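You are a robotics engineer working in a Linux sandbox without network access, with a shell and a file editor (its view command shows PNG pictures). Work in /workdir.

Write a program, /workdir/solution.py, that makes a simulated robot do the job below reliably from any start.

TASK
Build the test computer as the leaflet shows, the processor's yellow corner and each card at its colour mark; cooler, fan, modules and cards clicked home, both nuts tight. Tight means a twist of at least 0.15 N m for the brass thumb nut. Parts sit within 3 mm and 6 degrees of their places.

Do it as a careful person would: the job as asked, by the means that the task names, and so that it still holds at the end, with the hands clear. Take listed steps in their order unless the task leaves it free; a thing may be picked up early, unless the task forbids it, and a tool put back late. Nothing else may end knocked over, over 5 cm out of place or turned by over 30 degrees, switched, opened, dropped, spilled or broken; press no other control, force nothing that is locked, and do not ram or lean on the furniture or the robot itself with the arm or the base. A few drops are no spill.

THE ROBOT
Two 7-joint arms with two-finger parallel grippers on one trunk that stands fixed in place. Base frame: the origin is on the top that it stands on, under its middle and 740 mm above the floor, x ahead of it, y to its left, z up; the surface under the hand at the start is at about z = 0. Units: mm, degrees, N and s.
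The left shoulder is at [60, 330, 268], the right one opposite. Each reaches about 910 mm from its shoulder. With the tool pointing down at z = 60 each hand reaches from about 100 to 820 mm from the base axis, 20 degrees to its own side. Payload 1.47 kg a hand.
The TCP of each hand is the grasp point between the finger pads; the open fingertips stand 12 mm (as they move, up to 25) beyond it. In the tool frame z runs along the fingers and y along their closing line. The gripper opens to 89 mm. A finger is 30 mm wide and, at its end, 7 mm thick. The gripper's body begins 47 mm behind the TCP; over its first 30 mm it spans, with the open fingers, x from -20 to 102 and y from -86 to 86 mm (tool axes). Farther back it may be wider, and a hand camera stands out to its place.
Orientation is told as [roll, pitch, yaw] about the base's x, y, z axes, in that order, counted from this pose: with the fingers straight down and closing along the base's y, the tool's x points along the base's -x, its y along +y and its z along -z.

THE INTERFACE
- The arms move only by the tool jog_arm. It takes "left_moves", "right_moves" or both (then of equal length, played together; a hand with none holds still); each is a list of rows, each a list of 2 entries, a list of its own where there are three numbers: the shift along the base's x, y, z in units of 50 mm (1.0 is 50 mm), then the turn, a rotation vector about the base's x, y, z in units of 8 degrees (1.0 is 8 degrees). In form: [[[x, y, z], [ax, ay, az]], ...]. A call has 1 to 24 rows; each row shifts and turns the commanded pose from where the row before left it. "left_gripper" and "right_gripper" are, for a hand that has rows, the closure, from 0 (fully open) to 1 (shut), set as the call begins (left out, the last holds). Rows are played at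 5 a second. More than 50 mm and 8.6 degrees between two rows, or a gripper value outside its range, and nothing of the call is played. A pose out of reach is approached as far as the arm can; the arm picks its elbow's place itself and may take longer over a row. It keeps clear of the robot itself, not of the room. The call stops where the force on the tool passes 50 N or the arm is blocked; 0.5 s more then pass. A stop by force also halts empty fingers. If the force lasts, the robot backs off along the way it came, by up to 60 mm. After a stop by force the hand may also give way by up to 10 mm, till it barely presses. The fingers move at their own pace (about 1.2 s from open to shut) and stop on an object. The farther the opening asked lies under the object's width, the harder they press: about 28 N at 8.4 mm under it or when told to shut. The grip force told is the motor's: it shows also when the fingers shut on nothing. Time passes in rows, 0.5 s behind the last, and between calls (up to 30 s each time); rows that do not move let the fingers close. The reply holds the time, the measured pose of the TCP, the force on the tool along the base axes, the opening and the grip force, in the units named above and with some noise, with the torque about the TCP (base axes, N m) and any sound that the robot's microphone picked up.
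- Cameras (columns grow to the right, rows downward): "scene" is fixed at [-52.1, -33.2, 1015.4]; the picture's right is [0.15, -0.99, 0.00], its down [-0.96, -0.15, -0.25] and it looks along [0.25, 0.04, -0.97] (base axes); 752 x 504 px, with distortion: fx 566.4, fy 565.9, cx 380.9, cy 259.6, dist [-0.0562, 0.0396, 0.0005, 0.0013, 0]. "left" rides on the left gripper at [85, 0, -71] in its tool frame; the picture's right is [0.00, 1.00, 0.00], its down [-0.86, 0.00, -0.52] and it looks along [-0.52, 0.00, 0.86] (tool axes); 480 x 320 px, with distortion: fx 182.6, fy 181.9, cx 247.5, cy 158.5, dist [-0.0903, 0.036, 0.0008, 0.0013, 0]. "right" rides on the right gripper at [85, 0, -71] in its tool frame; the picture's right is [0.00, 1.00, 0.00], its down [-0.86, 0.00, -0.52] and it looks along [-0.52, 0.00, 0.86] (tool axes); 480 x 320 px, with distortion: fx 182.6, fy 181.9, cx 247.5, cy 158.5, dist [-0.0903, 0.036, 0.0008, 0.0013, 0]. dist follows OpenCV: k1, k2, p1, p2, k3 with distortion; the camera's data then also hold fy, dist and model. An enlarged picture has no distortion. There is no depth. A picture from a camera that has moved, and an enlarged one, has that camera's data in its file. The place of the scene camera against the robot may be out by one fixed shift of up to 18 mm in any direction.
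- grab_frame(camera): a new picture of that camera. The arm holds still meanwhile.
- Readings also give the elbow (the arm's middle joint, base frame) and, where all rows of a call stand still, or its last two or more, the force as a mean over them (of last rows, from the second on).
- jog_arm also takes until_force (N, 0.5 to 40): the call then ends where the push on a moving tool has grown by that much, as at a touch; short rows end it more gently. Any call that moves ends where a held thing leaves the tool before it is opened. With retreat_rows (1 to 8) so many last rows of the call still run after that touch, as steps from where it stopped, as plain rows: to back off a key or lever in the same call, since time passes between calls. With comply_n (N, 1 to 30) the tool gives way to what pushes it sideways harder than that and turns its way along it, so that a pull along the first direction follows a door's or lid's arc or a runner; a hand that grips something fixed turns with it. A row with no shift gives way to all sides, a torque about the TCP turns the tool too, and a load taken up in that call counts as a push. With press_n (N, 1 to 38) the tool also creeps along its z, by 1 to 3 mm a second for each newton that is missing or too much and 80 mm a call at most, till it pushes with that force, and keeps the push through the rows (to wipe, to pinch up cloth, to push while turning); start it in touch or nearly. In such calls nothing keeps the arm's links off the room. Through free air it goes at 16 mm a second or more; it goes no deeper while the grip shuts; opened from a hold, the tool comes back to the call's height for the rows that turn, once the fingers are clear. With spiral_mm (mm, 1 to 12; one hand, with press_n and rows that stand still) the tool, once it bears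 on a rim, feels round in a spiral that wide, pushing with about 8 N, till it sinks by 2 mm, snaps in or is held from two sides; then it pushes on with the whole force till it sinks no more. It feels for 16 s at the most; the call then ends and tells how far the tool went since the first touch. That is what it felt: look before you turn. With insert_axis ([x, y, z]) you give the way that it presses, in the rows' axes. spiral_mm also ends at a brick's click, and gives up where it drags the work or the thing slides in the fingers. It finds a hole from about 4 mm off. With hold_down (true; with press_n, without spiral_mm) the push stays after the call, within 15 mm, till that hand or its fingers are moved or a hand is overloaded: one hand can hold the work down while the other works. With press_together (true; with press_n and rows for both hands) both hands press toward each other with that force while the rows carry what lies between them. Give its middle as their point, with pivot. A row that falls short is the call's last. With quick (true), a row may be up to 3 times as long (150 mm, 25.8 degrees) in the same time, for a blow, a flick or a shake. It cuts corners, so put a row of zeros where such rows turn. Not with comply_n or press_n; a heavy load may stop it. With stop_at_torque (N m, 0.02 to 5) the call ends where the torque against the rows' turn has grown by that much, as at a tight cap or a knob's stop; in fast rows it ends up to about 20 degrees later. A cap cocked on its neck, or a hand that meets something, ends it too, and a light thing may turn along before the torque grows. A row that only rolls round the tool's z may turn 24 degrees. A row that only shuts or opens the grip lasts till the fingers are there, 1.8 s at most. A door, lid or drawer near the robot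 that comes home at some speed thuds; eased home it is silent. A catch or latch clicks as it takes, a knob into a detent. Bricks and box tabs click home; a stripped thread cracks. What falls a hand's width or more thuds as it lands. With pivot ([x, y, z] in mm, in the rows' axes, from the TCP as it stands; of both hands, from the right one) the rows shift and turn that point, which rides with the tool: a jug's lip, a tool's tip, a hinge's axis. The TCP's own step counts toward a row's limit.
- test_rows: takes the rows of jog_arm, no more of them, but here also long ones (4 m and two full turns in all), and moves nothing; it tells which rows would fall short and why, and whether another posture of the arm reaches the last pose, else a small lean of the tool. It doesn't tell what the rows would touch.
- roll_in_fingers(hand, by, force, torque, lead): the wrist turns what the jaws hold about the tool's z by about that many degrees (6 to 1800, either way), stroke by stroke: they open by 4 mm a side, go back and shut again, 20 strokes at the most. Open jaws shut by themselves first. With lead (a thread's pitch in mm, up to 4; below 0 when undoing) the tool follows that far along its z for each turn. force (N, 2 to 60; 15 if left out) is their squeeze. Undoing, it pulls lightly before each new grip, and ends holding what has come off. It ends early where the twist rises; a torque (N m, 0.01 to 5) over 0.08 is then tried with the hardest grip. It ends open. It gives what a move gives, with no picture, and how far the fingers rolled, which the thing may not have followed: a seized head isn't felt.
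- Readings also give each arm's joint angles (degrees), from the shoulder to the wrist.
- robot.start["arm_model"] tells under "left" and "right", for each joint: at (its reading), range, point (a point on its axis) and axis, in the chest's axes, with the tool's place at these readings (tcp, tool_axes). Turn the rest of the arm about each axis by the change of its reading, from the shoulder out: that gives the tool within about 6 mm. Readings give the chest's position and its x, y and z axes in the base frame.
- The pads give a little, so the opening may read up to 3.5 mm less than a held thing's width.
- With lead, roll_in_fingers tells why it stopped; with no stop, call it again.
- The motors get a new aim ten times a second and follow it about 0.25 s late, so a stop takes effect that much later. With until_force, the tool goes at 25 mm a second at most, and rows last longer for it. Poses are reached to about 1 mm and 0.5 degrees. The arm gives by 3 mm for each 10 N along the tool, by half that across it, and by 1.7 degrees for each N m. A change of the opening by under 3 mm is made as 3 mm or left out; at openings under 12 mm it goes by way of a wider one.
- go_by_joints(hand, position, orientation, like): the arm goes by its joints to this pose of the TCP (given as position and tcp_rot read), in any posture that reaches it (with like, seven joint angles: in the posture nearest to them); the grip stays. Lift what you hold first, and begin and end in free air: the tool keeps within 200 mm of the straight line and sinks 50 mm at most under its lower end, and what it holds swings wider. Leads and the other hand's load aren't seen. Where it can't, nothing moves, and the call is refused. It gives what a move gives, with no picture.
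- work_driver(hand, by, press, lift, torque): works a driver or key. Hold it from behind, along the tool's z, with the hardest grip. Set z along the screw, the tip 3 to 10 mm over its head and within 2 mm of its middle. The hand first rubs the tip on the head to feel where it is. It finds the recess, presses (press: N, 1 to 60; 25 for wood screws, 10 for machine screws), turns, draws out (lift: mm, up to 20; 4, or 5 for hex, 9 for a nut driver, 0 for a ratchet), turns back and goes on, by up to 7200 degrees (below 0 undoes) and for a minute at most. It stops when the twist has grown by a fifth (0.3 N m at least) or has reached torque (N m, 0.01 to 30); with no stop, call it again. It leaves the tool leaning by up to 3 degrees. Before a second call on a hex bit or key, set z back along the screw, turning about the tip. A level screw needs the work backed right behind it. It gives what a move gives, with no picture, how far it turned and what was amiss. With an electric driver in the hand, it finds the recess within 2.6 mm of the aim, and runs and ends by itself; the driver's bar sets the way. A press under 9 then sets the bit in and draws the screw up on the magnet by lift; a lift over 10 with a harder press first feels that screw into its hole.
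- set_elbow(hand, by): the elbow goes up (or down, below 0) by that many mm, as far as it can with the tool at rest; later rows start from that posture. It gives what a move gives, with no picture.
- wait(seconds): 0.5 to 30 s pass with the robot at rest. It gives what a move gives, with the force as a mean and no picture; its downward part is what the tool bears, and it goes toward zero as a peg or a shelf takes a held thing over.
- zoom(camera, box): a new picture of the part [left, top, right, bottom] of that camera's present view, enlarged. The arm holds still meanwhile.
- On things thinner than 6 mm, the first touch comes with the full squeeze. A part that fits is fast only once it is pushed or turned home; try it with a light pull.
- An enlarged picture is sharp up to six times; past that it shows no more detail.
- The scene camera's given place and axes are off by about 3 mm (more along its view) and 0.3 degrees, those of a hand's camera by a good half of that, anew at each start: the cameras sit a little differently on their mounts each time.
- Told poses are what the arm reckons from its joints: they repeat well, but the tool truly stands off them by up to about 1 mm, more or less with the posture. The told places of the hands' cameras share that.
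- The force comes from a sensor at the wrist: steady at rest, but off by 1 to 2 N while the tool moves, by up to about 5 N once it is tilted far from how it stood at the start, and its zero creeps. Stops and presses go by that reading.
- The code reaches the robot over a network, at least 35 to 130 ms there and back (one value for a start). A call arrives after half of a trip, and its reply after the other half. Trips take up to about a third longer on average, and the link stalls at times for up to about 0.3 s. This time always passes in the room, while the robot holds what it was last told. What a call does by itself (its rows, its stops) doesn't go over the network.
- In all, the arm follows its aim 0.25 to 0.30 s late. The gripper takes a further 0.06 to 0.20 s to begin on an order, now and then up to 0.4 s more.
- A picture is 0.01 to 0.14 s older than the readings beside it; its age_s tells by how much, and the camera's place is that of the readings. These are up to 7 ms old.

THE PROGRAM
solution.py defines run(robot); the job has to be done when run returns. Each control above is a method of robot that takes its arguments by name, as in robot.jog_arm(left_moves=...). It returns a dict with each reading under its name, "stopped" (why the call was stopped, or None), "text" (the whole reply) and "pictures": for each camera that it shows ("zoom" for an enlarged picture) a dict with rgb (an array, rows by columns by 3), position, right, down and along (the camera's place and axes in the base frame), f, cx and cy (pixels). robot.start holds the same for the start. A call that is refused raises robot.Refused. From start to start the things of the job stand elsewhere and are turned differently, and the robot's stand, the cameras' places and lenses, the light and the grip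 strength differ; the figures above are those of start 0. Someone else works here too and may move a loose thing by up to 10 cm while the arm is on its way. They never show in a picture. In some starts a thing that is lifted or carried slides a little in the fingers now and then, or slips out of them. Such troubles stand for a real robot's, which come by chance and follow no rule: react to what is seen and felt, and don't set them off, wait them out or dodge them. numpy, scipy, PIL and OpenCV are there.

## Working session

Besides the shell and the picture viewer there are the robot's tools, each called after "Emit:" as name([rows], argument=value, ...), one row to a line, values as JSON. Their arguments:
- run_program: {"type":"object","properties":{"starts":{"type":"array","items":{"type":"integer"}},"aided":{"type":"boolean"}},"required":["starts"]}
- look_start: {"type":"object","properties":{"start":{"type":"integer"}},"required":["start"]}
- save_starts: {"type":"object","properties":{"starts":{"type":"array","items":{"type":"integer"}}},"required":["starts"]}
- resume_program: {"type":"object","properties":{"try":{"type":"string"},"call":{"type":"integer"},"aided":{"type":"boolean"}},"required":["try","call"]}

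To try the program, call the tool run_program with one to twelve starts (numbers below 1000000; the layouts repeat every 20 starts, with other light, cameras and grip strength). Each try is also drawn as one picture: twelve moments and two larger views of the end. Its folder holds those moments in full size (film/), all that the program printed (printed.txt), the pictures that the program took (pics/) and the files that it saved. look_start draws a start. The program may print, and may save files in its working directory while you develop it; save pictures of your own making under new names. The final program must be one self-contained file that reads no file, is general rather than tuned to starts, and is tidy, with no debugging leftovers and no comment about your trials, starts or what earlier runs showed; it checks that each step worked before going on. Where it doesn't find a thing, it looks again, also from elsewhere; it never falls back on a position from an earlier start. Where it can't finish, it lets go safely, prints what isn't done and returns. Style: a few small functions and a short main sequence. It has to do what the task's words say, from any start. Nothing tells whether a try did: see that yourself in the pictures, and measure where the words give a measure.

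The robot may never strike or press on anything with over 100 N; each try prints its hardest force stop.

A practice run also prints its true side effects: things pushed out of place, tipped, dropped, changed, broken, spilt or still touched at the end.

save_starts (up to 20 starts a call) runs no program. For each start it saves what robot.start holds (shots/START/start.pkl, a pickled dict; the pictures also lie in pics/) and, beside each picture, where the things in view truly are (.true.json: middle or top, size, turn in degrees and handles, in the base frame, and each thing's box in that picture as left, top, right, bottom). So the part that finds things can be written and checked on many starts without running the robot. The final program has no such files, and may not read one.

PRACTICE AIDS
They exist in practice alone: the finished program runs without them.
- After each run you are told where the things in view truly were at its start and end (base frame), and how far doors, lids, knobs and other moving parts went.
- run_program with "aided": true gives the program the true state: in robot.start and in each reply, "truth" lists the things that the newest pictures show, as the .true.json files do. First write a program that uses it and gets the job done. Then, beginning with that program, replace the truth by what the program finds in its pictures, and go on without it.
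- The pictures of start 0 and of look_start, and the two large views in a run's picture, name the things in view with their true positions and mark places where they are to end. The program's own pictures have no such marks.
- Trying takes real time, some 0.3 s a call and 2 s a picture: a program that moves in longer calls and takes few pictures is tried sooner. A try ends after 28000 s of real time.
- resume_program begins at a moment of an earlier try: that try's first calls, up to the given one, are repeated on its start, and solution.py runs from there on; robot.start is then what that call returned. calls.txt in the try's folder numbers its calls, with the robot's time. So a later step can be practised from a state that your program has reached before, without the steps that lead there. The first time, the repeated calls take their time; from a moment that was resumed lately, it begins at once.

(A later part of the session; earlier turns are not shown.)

```bash
cd /workdir; cat src/f_room.py src/h_taking.py
```

```text
# ---------------------------------------------------------------- the things of the job

NOWHERE = upright(0, 0, -2000)
STROKE = 120    # how far the wrist turns a nut at a time


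class Thing:
    """A thing with its place on what carries it: another thing, a hand, or None for the room."""

    def __init__(self, name, shape, base=None, place=NOWHERE):
        self.name, self.shape, self.base, self.place = name, shape, base, place

    @property
    def pose(self):
        return self.place if self.base is None else self.base.pose @ self.place

    @property
    def middle(self):
        return apply(self.pose, self.shape.middle)

    @property
    def found(self):
        return self.pose[2, 3] > -1000

    def set(self, pose, base):
        self.base, self.place = base, pose if base is None else inv(base.pose) @ pose


def is_edgewise(grip):
    """Whether the fingers close on a part's top and bottom."""
    return abs(grip[2, 1]) > 0.8


@dataclass
class Kind:
    shape: Shape
    widths: tuple       # along its x, y and z, where the fingers can close on it
    tips: tuple         # heights on the part for the fingertips, the firmest first
    grip_yaws: tuple
    pitch: int          # how far the hand may lean about its closing line
    seat_yaws: tuple    # the turns in which it fits
    entry: float        # from first touching its seat to home
    force: float = 0    # the most that it may take to click home

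    def __post_init__(self):
        self.is_board = 0 < self.widths[0] < 4
        self.width = self.widths[0 if self.is_board else 1]
        self.core = -self.widths[2] / 2 * UP if self.is_board else self.shape.middle

    def width_in(self, grip):
        return self.widths[np.abs(grip[:3, 1]).argmax()]

    def opening_for(self, grip):
        return self.width_in(grip) + (17 if self.shape is CARD and not is_edgewise(grip) else 10)

    def grips(self):
        """The tool's poses in which the part can be fitted, each after its worth."""
        pitches, asides = range(-self.pitch, self.pitch + 1, 10), (0, -15, 15) if self.is_board else (0,)
        for tips, yaw, pitch, aside in itertools.product(self.tips, self.grip_yaws, pitches, asides):
            pads = upright(0, aside, tips + 13 * abs(np.sin(np.radians(pitch))), yaw) @ DOWN @ frame(turn=(0, pitch, 0))
            worth = 80 - 0.5 * abs(pitch) - 20 * self.tips.index(tips) - abs(aside)
            yield worth, pads @ frame((0, 0, -fingertip(self.width)))


KINDS = {'processor': Kind(PROCESSOR, (45, 45, 4.6), (-2.5, -0.5), (0, 180), 0, (0,), 6),
         'cooler': Kind(COOLER, (52, 52, 0), (3, 12), (0, 180), 20, (0, 180), 9, 30),
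         'fan': Kind(FAN, (50, 50, 12), (1.5, 5), (0, 90, 180, 270), 20, (0, 90, 180, 270), 7.5, 30),
         'regulator': Kind(REGULATOR, (1.6, 66, 42), (-13, -9), (90, 270), 30, (0,), 7, 22),
         'memory module': Kind(MEMORY, (3.6, 0, 31), (-22, -17), (90, 270), 40, (-90, 90), 6, 22),
         'card': Kind(CARD, (1.6, 0, 70), (-16, -11), (90, 270), 30, (0,), 9, 22),
         'clamp bar': Kind(BAR, (0, 14, 8), (1,), (0, 180), 20, (0, 180), 19.5),
         'nut': Kind(NUT, (24, 24, 15), (1, 5.5), range(0, 360, 30), 0, range(0, 360, 30), 12)}


class Part(Thing):
    def __init__(self, kind, seat, holder=None, home=NOWHERE):
        super().__init__(kind, KINDS[kind].shape, holder, home)
        self.kind, self.seat, self.done = KINDS[kind], seat, False
        self.last_seen, self.missed_at = None, []
        self.ready, self.failed = False, []    # whether it can be fitted as it is held; grips that came to nothing

    @property
    def foot(self):
        return upright(0, 0, self.shape.skin[:, 2].min() + 3)

    @property
    def bed(self):
        return apply(self.pose, self.shape.hull)[:, 2].min()

    @property
    def gripped_pose(self):
        """Its pose once the fingers have shut on it: a board that leans in its slot stands up."""
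        foot, rights = self.pose @ self.foot, self.kind.is_board and tilt_of(self.pose) < 7
        return upright(*foot[:3, 3], yaw_of(foot)) @ inv(self.foot) if rights else self.pose

    def lose(self):
        self.last_seen = self.middle if self.found else self.last_seen
        self.set(NOWHERE, None)


class Room:
    def __init__(self, robot):
        self.robot, self.chassis = robot, Thing('chassis', CHASSIS)
        chips, cards = self.holders = Thing('chip holder', CHIP_HOLDER), Thing('card holder', CARD_HOLDER)
        self.parts = [
            Part('processor', (*SOCKET, 24), chips, upright(-60, -10, 20)),
            Part('cooler', (*SOCKET, 28.5), chips, upright(-45, 62, 21)),
            Part('fan', (*SOCKET, 58.3), chips, upright(12, -10, 14)),
            Part('regulator', (*REGULATOR_SLOT, 59), chips, upright(70, 58, 54)),
            *(Part('memory module', (*slot, 48), chips, upright(-35, y, 43.3, -90))
              for slot, y in zip(MEMORY_SLOTS, (-66, -98))),
            *(Part('card', seat, cards, upright(x, -8.5, 84.3)) for seat, x in zip(CARD_SEATS, (-75, -30, 15))),
            Part('clamp bar', (*np.mean(STUDS, 0), 98.2), cards, upright(70, -3, 19, 90)),
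            *(Part('nut', (*stud, 106)) for stud in STUDS)]
        self.things = [self.chassis, *self.holders, *self.parts]
        self.clicks = 0    # catches that have taken since the last part was done, less those that have let go
        self.wall = -505   # the wall on the right stands beyond this y, and beyond all that is on the table
        self.arms = [Arm(robot, side, self) for side in ('right', 'left')]
        self.marks, self.before = {}, {}    # the card seat for each colour; each hand's wide view before this part
        self.put_leaflet(420, 0)

    def put_leaflet(self, front, yaw):
        self.leaflet = upright(front, 0, 0, yaw) @ frame(turn=(0, 26, 0)), box((0, 200), (-330, 420), (0, 300))[None]

    def other(self, arm):
        return self.arms[arm is self.arms[0]]

    def solids(self, *without):
        return [(thing.pose, thing.shape.boxes) for thing in self.things if thing.found and thing not in without]

    def obstacles(self, *without):
        return self.solids(*without) + COLUMNS + [STAND, self.leaflet]

    def hand_room(self, tool, gap, part):
        """How far a hand that has come down to this pose keeps from everything but the part."""
        solids = near(self.solids(part) + [TABLE, STAND, self.leaflet], tool[:3, 3], 200)
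        roughly = distance_to(solids, apply(tool, hand_skin(gap))).min()
        if roughly < -2:
            return roughly
        way = [backed(tool, distance) for distance in (0, 15, 30, 50, 80)]
        points = np.concatenate([apply(pose, hand_skin(gap, 12)) for pose in way[:3:2]])
        others = np.concatenate([apply(thing.pose, thing.shape.skin) for thing in self.things if thing is not part])
        others = others[(np.linalg.norm(others - tool[:3, 3], axis=1) < 170) & (others[:, 2] > points[:, 2].min() - 8)]
        hands = [(pose, hand_boxes(gap)) for pose in way]
        return min(distance_to(solids, points).min(), distance_to(hands, others).min(initial=99))


def approach(room, arm, part, pose, grip, turns=()):
    """How much room the arm has to hold the part at this pose, and to turn it so; and the posture to come from."""
    tool = pose @ grip
    way = [above(backed(tool, 50), part, inv(grip)), backed(tool, 50), tool]
    space = 5 + 10 * room.hand_room(tool, part.kind.width_in(grip) + 10, part)
    if space < 2 * TOO_TIGHT:
        return space, None
    posture, margin = arm.posture_for(way + [pose @ upright(0, 0, 0, turn) @ grip for turn in turns])
    return min(margin, space), posture


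def best_seat(room, arm, part, grip):
    """The room that the arm has at the seat, the posture to come from, and the part's pose on the chassis."""
    best = -1e4, None, None
    for yaw in part.kind.seat_yaws:
        seat, turns = upright(*part.seat, yaw), (-STROKE / 2, -STROKE) if part.shape is NUT else ()
        margin, posture = approach(room, arm, part, room.chassis.pose @ seat, grip, turns)
        best = max(best, (margin, posture, seat), key=by_worth)
        if margin > 30:
            break
    return best


# ---------------------------------------------------------------- taking the parts

LEANS = range(-30, 76, 5)    # about the closing line; above 0 the hand's camera is on the upper side


def holds(arm, width):
    return max(0.87 * width - 2, 0.7) < arm.gap < width + 3


def leaning(heading, roll, lean):
    """A tool's turn from the bearing and slope of its closing line, and its lean about that line."""
    return frame(turn=(0, 0, heading - 90)) @ frame(turn=(roll, 0, 0)) @ DOWN @ frame(turn=(0, lean, 0))


def pinches(part):
    """Grips across any side of a loose part. The deep, central ones from which it can be righted are worth most."""
    kind, pose, bed, radius = part.kind, part.pose, part.bed, part.shape.radius
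    for axis in random.choice(np.flatnonzero(kind.widths), 6000):
        spin = upright(0, 0, 0, random.uniform(0, 360) if part.shape is NUT else 0)
        line, width = (pose @ spin)[:3, axis] * random.choice((-1, 1)), kind.widths[axis]
        askew, lean, tip = random.choice((0, random.uniform(-22, 22))), random.uniform(-32, 65), fingertip(width)
        roll = np.degrees(np.arcsin(line[2].clip(-1, 1))) + askew
        if abs(roll) > 45:
            continue
        tool = frame(apply(pose, kind.core)) @ leaning(np.degrees(np.arctan2(line[1], line[0])), roll, lean)
        tool = tool @ frame((random.normal() * (0.35 * radius + 3), 0, 15 - tip))
        tool = backed(tool, max(bed + 1.5 - lowest(tool, width + 5), 0) + max(random.normal() * 0.4 * radius, 0))
        x, y, z = apply(inv(tool) @ pose, part.shape.hull).T
        between, pressed = y[(np.abs(x) < 17) & (z < tip + 1)], y[(np.abs(x) < 12) & (z < tip - 2)]
        if len(pressed) and np.ptp(pressed) > 0.8 * width and np.ptp(between) < width + 5 and z.min() > -44:
            grip = inv(pose) @ tool @ frame((0, (between.min() + between.max()) / 2, 0))
            x, _, z = apply(inv(grip), part.shape.middle)
            pitch, sideways = np.degrees([np.arctan2(grip[2, 0], -grip[2, 2]), np.arcsin(grip[2, 1].clip(-1, 1))])
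            left = 0 if kind.is_board else max(LEANS[0] - pitch, pitch - 55, abs(sideways))
            worth = 3 * min(tip - z, 12) - abs(x) + 1.5 * x * grip[2, 0] - left - 0.1 * abs(pitch) * (not kind.is_board)
            yield worth - 0.2 * abs(lean) - abs(askew) - 0.5 * abs(roll), grip


def edge_grips(part):
    """Grips across a lying board, level or at its slant, and to one side so that the other hand has room."""
    half, far = -part.kind.core[2], min(38, part.shape.boxes[0, 4] - 11)
    for aside, roll, pitch in itertools.product({-far, -22, 22, far}, (-90, 90), (-90, 90)):
        tips = part.pose @ frame(part.kind.core + (0, aside, 0), (roll, 0, 0)) @ frame(turn=(0, pitch, 0))
        slant, level = tilt_of(tips @ DOWN), upright(*tips[:3, 3], yaw_of(tips @ DOWN)) @ DOWN
        for worth, pose in (-slant, tips), (5 - slant, raised(level, -half * abs(tips[2, 1]) * (slant > 8))):
            if slant < (45 if pose is tips else 20):
                yield worth + abs(aside) / 2, inv(part.pose) @ pose @ frame((0, 0, -fingertip(2 * half)))


def grips_beside(part, held):
    """The grips for fitting a board that keep clear of a hand that holds it so."""
    hand, fingers = [(held, hand_boxes(part.kind.width_in(held)))], hand_skin(20, 8)
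    return [(worth, grip) for worth, grip in part.kind.grips() if distance_to(hand, apply(grip, fingers)).min() > 3]


def room_onward(room, arm, part, grip):
    """The room at the seat for this grip, or for the other hand if the part has to be passed to it."""
    if not is_edgewise(grip):
        return best_seat(room, arm, part, grip)[0]
    return 25 * any(best_seat(room, room.other(arm), part, second)[0] > 0 for _, second in grips_beside(part, grip))


def best_grip(room, part, grips, arms, for_seat=True):
    """The arm, grip and first posture that leave most room at the part, and at its seat if it is to go there."""
    best, pose = (-1e3, None), part.gripped_pose
    for worth, grip in sorted(grips, key=by_worth, reverse=True):
        if worth < best[0]:
            break
        shut = 5 + 10 * room.hand_room(pose @ grip, part.kind.width_in(grip) + 2, part)
        for arm in arms:
            failures = sum(arm is other and alike(pose @ grip, tool) for other, tool in part.failed)
            most = worth - 0.02 * abs(pose[1, 3] - arm.chain.points[0, 1]) - 12 * failures
            needed = max(25 + best[0] - most, TOO_TIGHT)
            if needed < min(25, shut):
                margin, posture = approach(room, arm, part, pose, grip)
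                if for_seat and margin > needed:
                    margin = min(margin, room_onward(room, arm, part, grip))
                if margin > needed:
                    best = most + min(margin, shut, 25) - 25, (arm, grip, posture)
    return best[1]


def reach_for(room, part, arm, grip, posture):
    """Closes in on the part, looking again at each stage, till the fingers are round it."""
    def tool():
        return part.gripped_pose @ grip

    views, deeper = [], 8 * (part.kind.is_board and is_edgewise(grip))    # down till they touch beside a lying board
    note('pick', arm.side, 'tilt', tilt_of(part.pose), 'tool tilt', tilt_of(tool() @ DOWN), 'mid', apply(inv(grip), part.shape.middle)) #DEV
    arm.travel(posture, above(backed(tool(), 50), part, inv(grip)))
    arm.grip(part.kind.opening_for(grip))
    clear = min(apply(part.pose, part.shape.skin)[:, 2].max() + 12 - lowest(tool(), arm.gap), 50)
    for span, doubt in (40, 3), (5, 1):
        views.append(arm.look(part.middle, part.shape.span + span))
        if not measure_waiting(room, part, views, doubt):
            raise Trouble('it is not where it was')
        arm.glide(backed(tool(), clear), until_force=8)
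    arm.glide(backed(tool(), 3), within=0.7, until_force=6)
    if arm.touch(backed(tool(), -deeper)) > 2.5 + deeper:
        raise Trouble('the fingers met something')
    if deeper:
        note('edge', (inv(tool()) @ arm.pose)[:3, 3], arm.force) #DEV
        arm.jog(backed(arm.pose, fingertip(part.kind.width_in(grip)) - fingertip(arm.gap) - 1))


def pick(room, part, arm, grip, posture):
    part.failed.append((arm, part.gripped_pose @ grip))
    reach_for(room, part, arm, grip, posture)
    arm.grip(0)
    if not holds(arm, part.kind.width_in(grip)):
        raise Trouble('the fingers missed it')
    part.failed.pop()
    part.base, part.place = arm, frame((inv(arm.pose) @ part.gripped_pose @ grip)[:3, 3] * (1, 0, 1)) @ inv(grip)


def free_spots(room, part):
    """Places on the table with much room round them and in easy reach of both hands, each after its worth."""
    spots = MAP[35:115:5, 50:251:5].reshape(-1, 2) @ np.eye(2, 3) + 5 * UP
    free = distance_to(room.obstacles(part), spots) - part.shape.radius
    away = np.linalg.norm(spots[:, None, :2] - [arm.chain.points[0, :2] for arm in room.arms], axis=2)
    worth = np.minimum(free, 70) - 0.3 * np.maximum(np.abs(away - 480) - 170, 0).sum(1) - 1e3 * (free < 15)
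    for _ in range(8):
        best = worth.argmax()
        yield worth[best], spots[best] * (1, 1, 0)
        worth[np.linalg.norm(spots - spots[best], axis=1) < 50] -= 100


def lay_down(room, arm, part):
    """Sets the held part on a free place of the table: a board as flat as the hand can, any other as upright."""
    def choices():
        spots = list(free_spots(room, part))
        for lean, roll in itertools.product(LEANS, (0, -40, 40)):
            tool = leaning(90, roll, lean)
            pose = tool @ part.place
            bottom = apply(pose, part.shape.hull)[:, 2].min()
            drop = max(bottom + 1.5 - lowest(tool, arm.gap), 0)
            tilt = np.degrees(np.arccos(min(abs(pose[2, 0]), 1))) if part.kind.is_board else tilt_of(pose)
            tool = frame(-apply(pose, part.shape.middle) * (1, 1, 0) + (drop - bottom) * UP) @ tool
            for (worth, spot), yaw in itertools.product(spots, range(0, 360, 30)):
                yield worth / 3 - tilt - drop - 0.1 * abs(lean) - 0.4 * abs(roll), upright(*spot, yaw) @ tool

    for _, tool in sorted(choices(), key=by_worth, reverse=True):
        margin, posture = approach(room, arm, part, tool @ part.place, inv(part.place))
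        if margin > 12:
            break
    else:
        raise Trouble('there is no room to set it down')
    note('lay', tool[:3, 3], 'tool tilt', tilt_of(tool @ DOWN), 'part tilt', tilt_of(tool @ part.place), 'margin', margin) #DEV
    arm.travel(posture, above(backed(tool, 50), part, part.place))
    if not arm.jog(backed(tool, 25), until_force=6):
        arm.touch(backed(tool, -3), 2.5)
    part.set(part.pose, None)
    arm.grip(arm.gap + 12)
    arm.rise()


def hand_over(room, giver, part):
    """Passes a board that is held by its edges to the other hand, which takes its faces; else lays it down."""
    held, mirror = inv(part.place), giver.chain.mirror
    slant = frame(turn=(-45 * mirror, 0, 0)) @ upright(0, 0, 0, 90 * mirror * np.sign(held[0, 2]))
    meetings = [upright(340, 0, 290, yaw) @ slant @ held for yaw in (0, -15, 15, -30, 30)]
    margin, meeting = max(((min(giver.posture_for([tool])[1], 20), tool) for tool in meetings), key=by_worth)
    if margin > 0:
        giver.go(meeting)
    choice = margin > 0 and best_grip(room, part, grips_beside(part, held), [room.other(giver)])
    if not choice:
        return lay_down(room, giver, part)
    try:
        pick(room, part, *choice)
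        part.ready = True
    except Trouble as trouble:
        print(f'{part.name}: {trouble}')
    idle = room.other(part.base)
    idle.grip(idle.gap + 14)
    idle.jog(idle.aim @ frame((0, 0, -110)), 15)
    idle.park()
    if not part.ready:
        lay_down(room, giver, part)


def pushes(room, part):
    """Pushes that take a loose part toward where there is more room: worth, the tool's pose, and the shift."""
    solids, radius, bed = near(room.obstacles(part) + [TABLE], part.middle, 200), part.shape.radius, part.bed
    points, middle = apply(part.pose, part.shape.skin), part.middle
    funnel = np.concatenate([np.c_[circle(*middle[:2], 0.7 * radius + 8 + height / 2), np.full(12, bed + height)]
                             for height in (4, 25, 50, 80)])
    for heading in range(0, 360, 15):
        lane = upright(*middle[:2], 0, heading)
        shifts, (x, y, z) = np.arange(0, 51, 5)[:, None] * lane[:3, 0], apply(inv(lane), points).T
        sunk = (distance_to(solids, points + 2.5 * UP + shifts[:, None]) < 0).sum(1)
        shifts = shifts[:np.argmax(np.r_[sunk > sunk[0] + 1, True]) + 1]
        worths = np.minimum(distance_to(solids, funnel + shifts[:, None]), 20).mean(1) + np.arange(len(shifts)) / 4
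        worths -= np.linalg.norm(middle + shifts - (330, 0, 0), axis=1) / 20
        for _ in range(60):
            tool = leaning(random.uniform(0, 360), *random.normal(size=2) * (12, 15))
            aside, height = random.normal() * 0.3 * radius, bed + max(0.5, random.uniform(-0.3, 0.8) * (z.max() - bed))
            tool[1:3, 3] = aside - fingertip(0) * tool[1, 2], height - lowest(tool, 0)
            hand, met = apply(tool, hand_skin(0, 30)), (np.abs(y - aside) < 20) & (z > height + 0.5)
            if (met & (np.abs(y - aside) < 8)).any():
                tool[0, 3] = x[met].min() - 2.5 - hand[hand[:, 2] < z.max() + 5, 0].max()
                free = distance_to(solids, apply(lane @ tool, hand_skin(0)) + shifts[:, None]).min(1) > 0
                steps = np.argmin(np.r_[free, False]) - 1
                if steps > 1:
                    yield worths[steps] - abs(aside) / 10 - tilt_of(tool @ DOWN) / 20, lane @ tool, shifts[steps]


def push(room, part, choices):
    """Makes the best of these pushes for which an arm has room, with its shut fingertips."""
    def untried_worth(choice):
        return choice[0] - 2 * sum(alike(choice[1], tool) for _, tool in part.failed)

    for (_, tool, shift), arm in itertools.product(sorted(choices, key=untried_worth, reverse=True), room.arms):
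        way = [above(tool), tool, frame(shift / 2) @ tool, frame(shift) @ tool]
        if all(room.hand_room(pose, 0, part) > 0 for pose in way[1:]):
            posture, margin = arm.posture_for(way)
            if margin > 5:
                break
    else:
        raise Trouble('no hand can get at it')
    note('push', arm.side, shift, 'tool tilt', tilt_of(tool @ DOWN), 'z', lowest(tool, 0) - part.bed) #DEV
    part.failed.append((arm, tool))
    arm.travel(posture, way[0])
    arm.grip(0)
    arm.glide(raised(tool, 10), until_force=6)
    arm.touch(raised(tool, -1.5), 2.5)
    start = arm.pose
    arm.jog(frame(shift) @ arm.aim, 3, until_force=5)
    arm.jog(frame(-2 * unit(shift)) @ arm.aim)
    part.set(frame((arm.pose - start)[:3, 3] * (1, 1, 0)) @ part.pose, part.base)
    note('pushed', (arm.pose - start)[:3, 3]) #DEV
    arm.rise()


def is_stuck(room, part):
    """Whether a loose part has something over it, or has withstood the last two tries."""
    way = apply(part.pose, part.shape.skin) + np.arange(25, 100, 3)[:, None, None] * UP
    in_slot = part.kind.is_board and tilt_of(part.pose) < 7
    return not in_slot and (len(part.failed) % 3 == 2 or distance_to(room.solids(part), way).min() < -2.5)


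def fetch(room, part):
    """Picks the part up, if possible in a grip in which it can be fitted; failing that, pushes it elsewhere."""
    if not part.found:
        search_elsewhere(room, part)
    if part.base is None:
        inspect(room, part)
    wide, is_board = overlook(room), part.kind.is_board
    room.before = room.before or wide
    if part.base is None and is_stuck(room, part):
        return push(room, part, pushes(room, part))
    choice = tilt_of(part.pose) < (60 if is_board else 30) and best_grip(room, part, part.kind.grips(), room.arms)
    part.ready = bool(choice)
    choice = choice or is_board and best_grip(room, part, edge_grips(part), room.arms)
    choice = choice or best_grip(room, part, pinches(part), room.arms, for_seat=False)
    if not choice:
        return push(room, part, pushes(room, part) if part.base is None else [])
    pick(room, part, *choice)
    part.base.rise()
    if not holds(part.base, part.kind.width_in(choice[1])):
        raise Trouble('it slipped out')


def take(room, part):
    """Gets the part into a hand, in a grip in which it can be fitted; first rights, moves or passes it if need be."""
    for _ in range(9):
        if part.base not in room.arms:
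            fetch(room, part)
        elif part.ready:
            return
        elif part.kind.is_board and is_edgewise(inv(part.place)):
            hand_over(room, part.base, part)
        else:
            lay_down(room, part.base, part)
    raise Trouble('it cannot be got into a good grip')
```

```bash
cd /workdir; cat src/g_finding.py
```

```text
# ---------------------------------------------------------------- finding the things

MAP = np.dstack(np.mgrid[0:620:4, -600:600:4]).astype(float)    # places on the table
GREEN, BLUE = (100, 175, 0.15), (185, 230, 0.15)                # from and to which hue, and the least saturation
PAINTS = {PROCESSOR: (245, 350, 0.06), NUT: (20, 65, 0.25)}
BOARD_TURNS = [np.outer(range(-40, 41, 20), (0, 1, 0)), 180 * np.eye(3)] * 2    # a board looks much alike after these
LIKELY, CLEAR = 0.1, 0.35                                       # how surely a loose part is recognised


def measure(room, thing, views, doubt, pivot=None):
    """Corrects the thing's pose from the views; tells whether it was there."""
    pivot = frame(thing.middle) if pivot is None else pivot
    match = fit(thing.shape, views, Guess(thing.pose, pivot, doubt), room.solids(thing))
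    if match.share > SURE:
        thing.set(match.pose, thing.base)
    return match.share > SURE


def measure_waiting(room, part, views, doubt):
    """Measures a part that waits to be picked; a board may lean either way in its slot."""
    if part.base in room.arms:
        return measure(room, part, views, (doubt, 1, 1, 0.5, doubt + 1, 2 * doubt), part.pose @ frame(part.kind.core))
    if part.kind.is_board and part.base:
        return measure(room, part, views, (doubt / 1.5, doubt / 1.5, 0.3, 0.2, 3, doubt / 3), part.pose @ part.foot)
    askew = 2 if len(views) > 1 and not part.base else 0.3
    return measure(room, part, views, (doubt, doubt, askew, askew / 2, askew / 2, doubt))


def overlook(room):
    """Parks the arms and takes a wide view from each."""
    for thing in room.chassis, *room.holders:
        if thing.found:
            thing.place = upright(*thing.place[:2, 3], 0, yaw_of(thing.place))
    for arm in sorted(room.arms, key=lambda arm: arm.pose[1, 3] * arm.chain.mirror):
        arm.park()
    return {arm: arm.look_round((300, -170 * arm.chain.mirror, 0)) for arm in room.arms}


def nearest_first(room, point):
    return sorted(room.arms, key=lambda arm: np.linalg.norm(arm.pose[:3, 3] - point))


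def balanced(view):
    """The view's picture without its colour cast."""
    return (view.rgb * 128 / view.grey).astype(np.float32)


def has_hue(rgb, hues):
    hue, saturation, _ = cv2.split(cv2.cvtColor(rgb, cv2.COLOR_RGB2HSV))
    return (hues[0] < hue) & (hue < hues[1]) & (saturation > hues[2])


def mapped(view, picture, height):
    """A picture of the view laid out on the map, as if all that it shows were at this height."""
    spots = view.project(np.dstack([MAP, np.full(MAP.shape[:2], height)])).astype(np.float32)
    return cv2.remap(picture.astype(np.float32), spots, None, cv2.INTER_LINEAR)


def rectangles(views, hues, plate, count):
    """Poses in which a plate, given as a box, best covers what has these hues."""
    mask = np.max([mapped(view, has_hue(balanced(view), hues), plate[2] + plate[5]) for view in views], 0)
    around, scores = np.dstack(np.mgrid[-180:181:4, -180:181:4]), []
    for yaw in range(0, 180, 3):
        out = (np.abs(around @ upright(0, 0, 0, yaw)[:2, :2]) - plate[3:5]).max(2)
        scores.append(cv2.filter2D(mask, -1, 2. * (out < 0) - (out < 12), borderType=cv2.BORDER_CONSTANT))
    scores = np.array(scores)
    for _ in range(count):
        turn, *cell = np.unravel_index(scores.argmax(), scores.shape)
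        scores[:, np.linalg.norm(MAP - MAP[*cell], axis=2) < 170] = 0
        for quarter in range(4):
            yield upright(*MAP[*cell], 0, 3 * turn + 90 * quarter) @ frame(-plate[:3] * (1, 1, 0))


def locate(room, thing, wide):
    """Finds the chassis or a holder, where it was or else by its colour."""
    def check(arm):
        view = arm.look(thing.pose[:3, 3], 170)
        seen = measure(room, thing, [view], (3, 3, 3, 0.1, 0.1, 1.5))
        thing.place = upright(*view.ground(view.project(thing.pose[:3, 3]), 0), yaw_of(thing.pose))
        return seen

    if thing.found and check(nearest_first(room, thing.middle)[0]):
        return
    loaded = Shape(thing.shape.boxes, [thing.shape.edges] + [
        turned(part.shape.edges[::3], part.place) for part in room.parts if part.base is thing])
    plate = (GREEN, CHASSIS.boxes[1], 1) if thing is room.chassis else (BLUE, thing.shape.boxes[0], 2)
    matches = [fit(loaded, [wide[nearest_first(room, pose[:3, 3])[0]]], Guess(pose, pose, (6, 6, 3, 0.1, 0.1, 3)), [])
               for pose in rectangles(wide.values(), *plate)]
    thing.place = max(matches, key=lambda match: match.share).pose
    if not any(map(check, nearest_first(room, thing.middle))):
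        thing.place = NOWHERE
        raise Trouble(f'the {thing.name} is not to be seen')


def sharp(view):
    """Where the view has clear edges."""
    smooth = np.log(cv2.GaussianBlur(balanced(view), (0, 0), 0.8) + 20)
    return cv2.morphologyEx(smooth, cv2.MORPH_GRADIENT, np.ones((3, 3))).max(2) > 0.2


def locate_leaflet(room, wide):
    """Takes the nearest long edge across the far side of the table for the leaflet's foot."""
    edges = np.max([mapped(view, sharp(view) & ~view.cover(room.solids(), 6), 0) for view in wide.values()], 0)
    points, lines = MAP[(edges > 0.3) & (MAP[..., 0] > 360)], [(600, 0, 0)]
    for yaw in range(-10, 11):
        counts = np.bincount((points @ (1, np.tan(np.radians(yaw))) // 4).astype(int))
        lines += [(4 * k, yaw, counts[k]) for k in np.flatnonzero(counts > 45)[:3]]
    nearest = min(lines)[0]
    room.put_leaflet(*max((line for line in lines if line[0] < nearest + 30), key=lambda line: line[2] - line[0] / 2)[:2])


def main_colour(views, points, solids):
    """Which of red, green and blue (0, 1 or 2) the points show most."""
    colours = np.concatenate([view.colours(points[view.shows(points, solids)]) for view in views])
    if len(colours) < 3:
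        raise Trouble('a colour is not to be seen')
    return np.median(colours - colours.mean(1, keepdims=True), 0).argmax()


def read_marks(room):
    middles = [apply(room.chassis.pose, (*mark.mean(0), 15.5)) for mark in MARKS]
    views = [arm.look(middles[1], 150) for arm in room.arms]
    for view in views:
        seen = fit(CHASSIS, [view], Guess(room.chassis.pose, room.chassis.pose, (3, 3, 0.3, 0.1, 0.1, 0.5)), [])
        view.move(room.chassis.pose @ inv(seen.pose))
    spread = np.c_[np.r_[circle(0, 0, 2), circle(0, 0, 4)], np.zeros(24)]
    marks = {main_colour(views, middle + spread, room.solids()): seat for middle, seat in zip(middles, CARD_SEATS)}
    if len(marks) < 3:
        raise Trouble('the colour marks cannot be told apart')
    room.marks = marks


def changes(view, before):
    """Where the view differs from an earlier one from about the same place."""
    spots = np.dstack(np.meshgrid(*map(np.arange, view.rgb.shape[1::-1])))
    source = before.project(view.ground(spots, 15)).astype(np.float32)
    now, then = (np.log(cv2.GaussianBlur(rgb, (0, 0), 0.7) + 30) for rgb in (
        balanced(view), cv2.remap(balanced(before), source, None, cv2.INTER_LINEAR, borderMode=cv2.BORDER_REPLICATE)))
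    return np.maximum(now - cv2.dilate(then, np.ones((3, 3))), cv2.erode(then, np.ones((3, 3))) - now).max(2) > 0.15


def unexplained(room, view, before):
    """Where the view shows something that is not accounted for."""
    colours = cv2.GaussianBlur(balanced(view), (0, 0), 1)
    odd = (sharp(view) | has_hue(colours, (70, 350, 0.12))) & ~view.cover(room.obstacles(), 3)
    for holder in room.holders:
        bare = view.cover([(holder.pose, holder.shape.boxes[:1])], -3) & ~view.cover(room.solids(holder), 5)
        odd |= bare & ~has_hue(colours, BLUE)
    if before:
        odd |= changes(view, before)
    filled = cv2.morphologyEx(odd.astype(np.uint8), cv2.MORPH_CLOSE, np.ones((5, 5)))
    return cv2.morphologyEx(filled, cv2.MORPH_OPEN, np.ones((5, 5)))


def suspects(room, view, before):
    """The places and radii of the things in the view that are not accounted for."""
    blobs = cv2.dilate(unexplained(room, view, before), np.ones((7, 7)))
    for contour in cv2.findContours(blobs, cv2.RETR_EXTERNAL, cv2.CHAIN_APPROX_SIMPLE)[0]:
        middle, radius = cv2.minEnclosingCircle(view.ground(contour[:, 0], 15)[:, :2].astype(np.float32))
        if 0 < middle[0] < 640 and abs(middle[1]) < 620:
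            yield np.r_[middle, 15], radius - 6


def likeness(view, shape, pose):
    """How well what lies within the outline stands out and has the thing's own colour or grain, from 0 to 1."""
    def share(mask):
        return (mask & inside).sum() / max(inside.sum(), 1)

    inside, distinct = view.cover([(pose, shape.boxes)], -1), contrast(view, shape, pose)
    if shape is COOLER:
        distinct = max(distinct, share(sharp(view)))
    return distinct ** 2 * (min(share(has_hue(balanced(view), PAINTS[shape])) / 0.3, 1) if shape in PAINTS else 1)


def recognise(room, part, views, place, reach=1):
    """How surely the part lies near the place, in any way, from 0 to 1; and its likeliest pose."""
    shape, solids, slack, eye = part.shape, room.solids(part), 1 + part.shape.radius / 15, views[0].eye
    twins = [other.middle for other in room.parts if other.shape is shape and other is not part]

    def refit(pose, views):
        pivot = frame(apply(pose, shape.middle) - eye) @ views[0].camera
        pose, share, least = fit(shape, views, Guess(pose, pivot, (slack, slack, 6, 7, 7, 7)), solids)
        sight = unit(apply(pose, shape.middle) - eye)
        alone = all(np.linalg.norm(np.cross(twin - eye, sight)) > 9 for twin in twins)
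        usual = 1 if tilt_of(pose) < 25 or shape is NUT else 0.85
        return alone * usual * (share + least) / 2 * np.mean([likeness(view, shape, pose) for view in views]), pose

    poses = likely_poses(shape, views[0], place, reach * (5 + 7 * slack), part.bed if part.found else 8)
    poses = [pose for _, pose in sorted((refit(pose, views[:1]) for pose in poses), key=by_worth)[-8:]]
    best = max((refit(pose, views) for pose in poses + [part.pose] * int(part.found)), key=by_worth)
    for turns in BOARD_TURNS if part.kind.is_board else ():
        poses = [best[1] @ frame(part.kind.core, turn) @ frame(-part.kind.core) for turn in turns]
        best = max(best, *(refit(pose, views) for pose in poses), key=by_worth)
    return best


def put_at_rest(room, part, pose, view, doubt=12):
    """Takes this for the loose part's pose: on what lies under it, and the right way round of those that look alike."""
    middle = apply(pose, part.shape.middle)
    if part.shape is BAR and tilt_of(pose) > 90:
        pose = pose @ frame((0, 0, 8), (180, 0, 0))
    if part.shape is REGULATOR and wrong_face(pose, view):
        pose = pose @ upright(0, 0, 0, 180)
    if tilt_of(pose) < 7:
        pose = upright(*middle, yaw_of(pose)) @ frame(-part.shape.middle)
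    points, away = apply(pose, part.shape.hull), unit(middle - view.eye)
    steps, solids = np.linspace(-doubt, doubt, 97), near(room.solids(part) + [TABLE], middle, part.shape.radius + 15)
    gaps = np.array([distance_to(solids, points + step * away).min() for step in steps])
    part.set(frame(steps[(np.abs(gaps) + 0.1 * np.abs(steps)).argmin()] * away) @ pose, None)
    if part.shape is NUT:
        part.place = part.pose @ upright(0, 0, 0, np.degrees(np.arctan2(pose[2, 1], pose[2, 0])))
    if part.shape is PROCESSOR and tilt_of(pose) < 60:
        part.place = part.pose @ upright(0, 0, 0, 90 * yellow_corner(part, view))


def wrong_face(pose, view):
    """Whether the regulator clearly shows its bare back where this pose has its row of components, or the reverse."""
    row, bare = (view.colours(apply(pose, np.linspace((0, -28, z), (0, 28, z))))[:, 0] for z in (-26, -7))
    facing_eye = unit(apply(inv(pose), view.eye))[0]
    return abs(facing_eye) > 0.5 and (facing_eye < 0) != (np.mean(row < 0.7 * bare) > 0.2)


def yellow_corner(part, view):
    """By how many quarter turns the processor's yellow corner is off the one where it is taken to be."""
    patch = np.c_[circle(-17.3, -17.3, 1.2), np.full(12, 2.6)]
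    corners = [view.colours(apply(part.pose @ upright(0, 0, 0, 90 * k), patch)) for k in range(4)]
    return np.argmax([np.median(colours[:, 1] - colours[:, 2]) for colours in corners])


def search_from(room, part, wide, before):
    """Looks closer at what these wide views show, the likeliest first; tells whether the part is there."""
    last = room.holders[0].middle if part.last_seen is None else part.last_seen
    places = [] if part.last_seen is None else [(200, 1, nearest_first(room, last)[0], np.r_[last[:2], 20])]
    for arm, view in wide.items():
        for place, radius in suspects(room, view, before.get(arm)):
            size = np.exp(-abs(np.log(max(radius, 1) / part.shape.radius)))
            far = np.linalg.norm(place - last) / 2 + np.linalg.norm(place - view.eye)
            if size > 0.35:
                places.append((far - 400 * size, min(1.5 * size, 1), arm, place))
    best = LIKELY, None, None
    for _, size, arm, place in sorted(places, key=by_worth)[:10]:
        view = arm.look(place, max(85, part.shape.radius + 25))
        worth, pose = recognise(room, part, [view], place)
        in_vain = sum(np.linalg.norm(apply(pose, part.shape.middle) - old) < 25 for old in part.missed_at)
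        best = max(best, (worth * size * 0.6 ** in_vain, pose, view), key=by_worth)
        if best[0] > CLEAR:
            break
    if best[2]:
        put_at_rest(room, part, *best[1:])
    if best[0] > CLEAR:
        room.wall = min(room.wall, part.middle[1] - 35)
    return part.found


def search_elsewhere(room, part):
    """Looks for the part from other places than where the arms are parked."""
    for arm, (x, y) in itertools.product(room.arms, ((300, 0), (380, -200), (380, 200), (480, -60))):
        try:
            arm.go(upright(x, y * arm.chain.mirror, 420, 180) @ DOWN)
        except Trouble:
            continue
        found = search_from(room, part, {arm: arm.look_round(arm.pose[:3, 3] * (0.85, 1, 0))}, {})
        arm.park()
        if found:
            return
    raise Trouble('it is not to be seen')


def survey(room):
    """Finds the chassis, the holders, the leaflet and the parts that wait to be fitted."""
    for arm in room.arms:
        if arm.mount is arm.told_mount and arm.gap > OPEN - 1:
            arm.calibrate()
    wide = overlook(room)
    for thing in room.chassis, *room.holders:
        locate(room, thing, wide)
    locate_leaflet(room, wide)
    if not room.marks:
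        read_marks(room)
    waiting = [part for part in room.parts if part.base not in (room.chassis, *room.arms)]
    for part in waiting:
        if not part.found or not any(is_there(room, arm, part) for arm in nearest_first(room, part.middle)):
            part.lose()
    for part in sorted(waiting, key=lambda part: (part.shape is NUT, part.shape is COOLER)):
        if not part.found:
            search_from(room, part, wide, room.before)


def is_there(room, arm, part):
    view = arm.look(part.middle, max(85, part.shape.radius + 25))
    if not measure_waiting(room, part, [view], 3):
        return False
    if part.shape is PROCESSOR and yellow_corner(part, view):
        put_at_rest(room, part, part.pose, view)
    return True


def inspect(room, part):
    """Finds out from close by just how a loose part lies."""
    def choices():
        points, solids = apply(part.pose, random.choice(part.shape.skin, 60)), room.obstacles(part)
        for arm, yaw, back in itertools.product(room.arms, range(0, 360, 45), (30, -40, 120)):
            hover = upright(*part.middle[:2], 175 + part.shape.radius, yaw) @ DOWN @ frame((back, 0, 0))
            posture, margin = arm.posture_for([hover])
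            hidden = hidden_by(solids, (hover @ arm.mount)[:3, 3], points + 2 * UP).mean()
            yield margin - abs(back - 30) / 8 - 30 * hidden + random.uniform(0, 8), arm, hover, posture

    worth, arm, hover, posture = max(choices(), key=by_worth)
    if worth < -40:
        raise Trouble('it is out of reach')
    arm.travel(posture, hover)
    arm.grip(OPEN)
    views, = arm.look_twice(part.middle, part.shape.radius + 40)
    worth, pose = recognise(room, part, views, part.middle)
    if worth < CLEAR:    # it may have rolled or toppled
        worth, pose = max((worth, pose), recognise(room, part, views, part.middle, 2.3), key=by_worth)
    if worth < LIKELY:
        part.missed_at.append(part.middle)
        raise Trouble('it is not where it was')
    put_at_rest(room, part, pose, views[0], 4)
```

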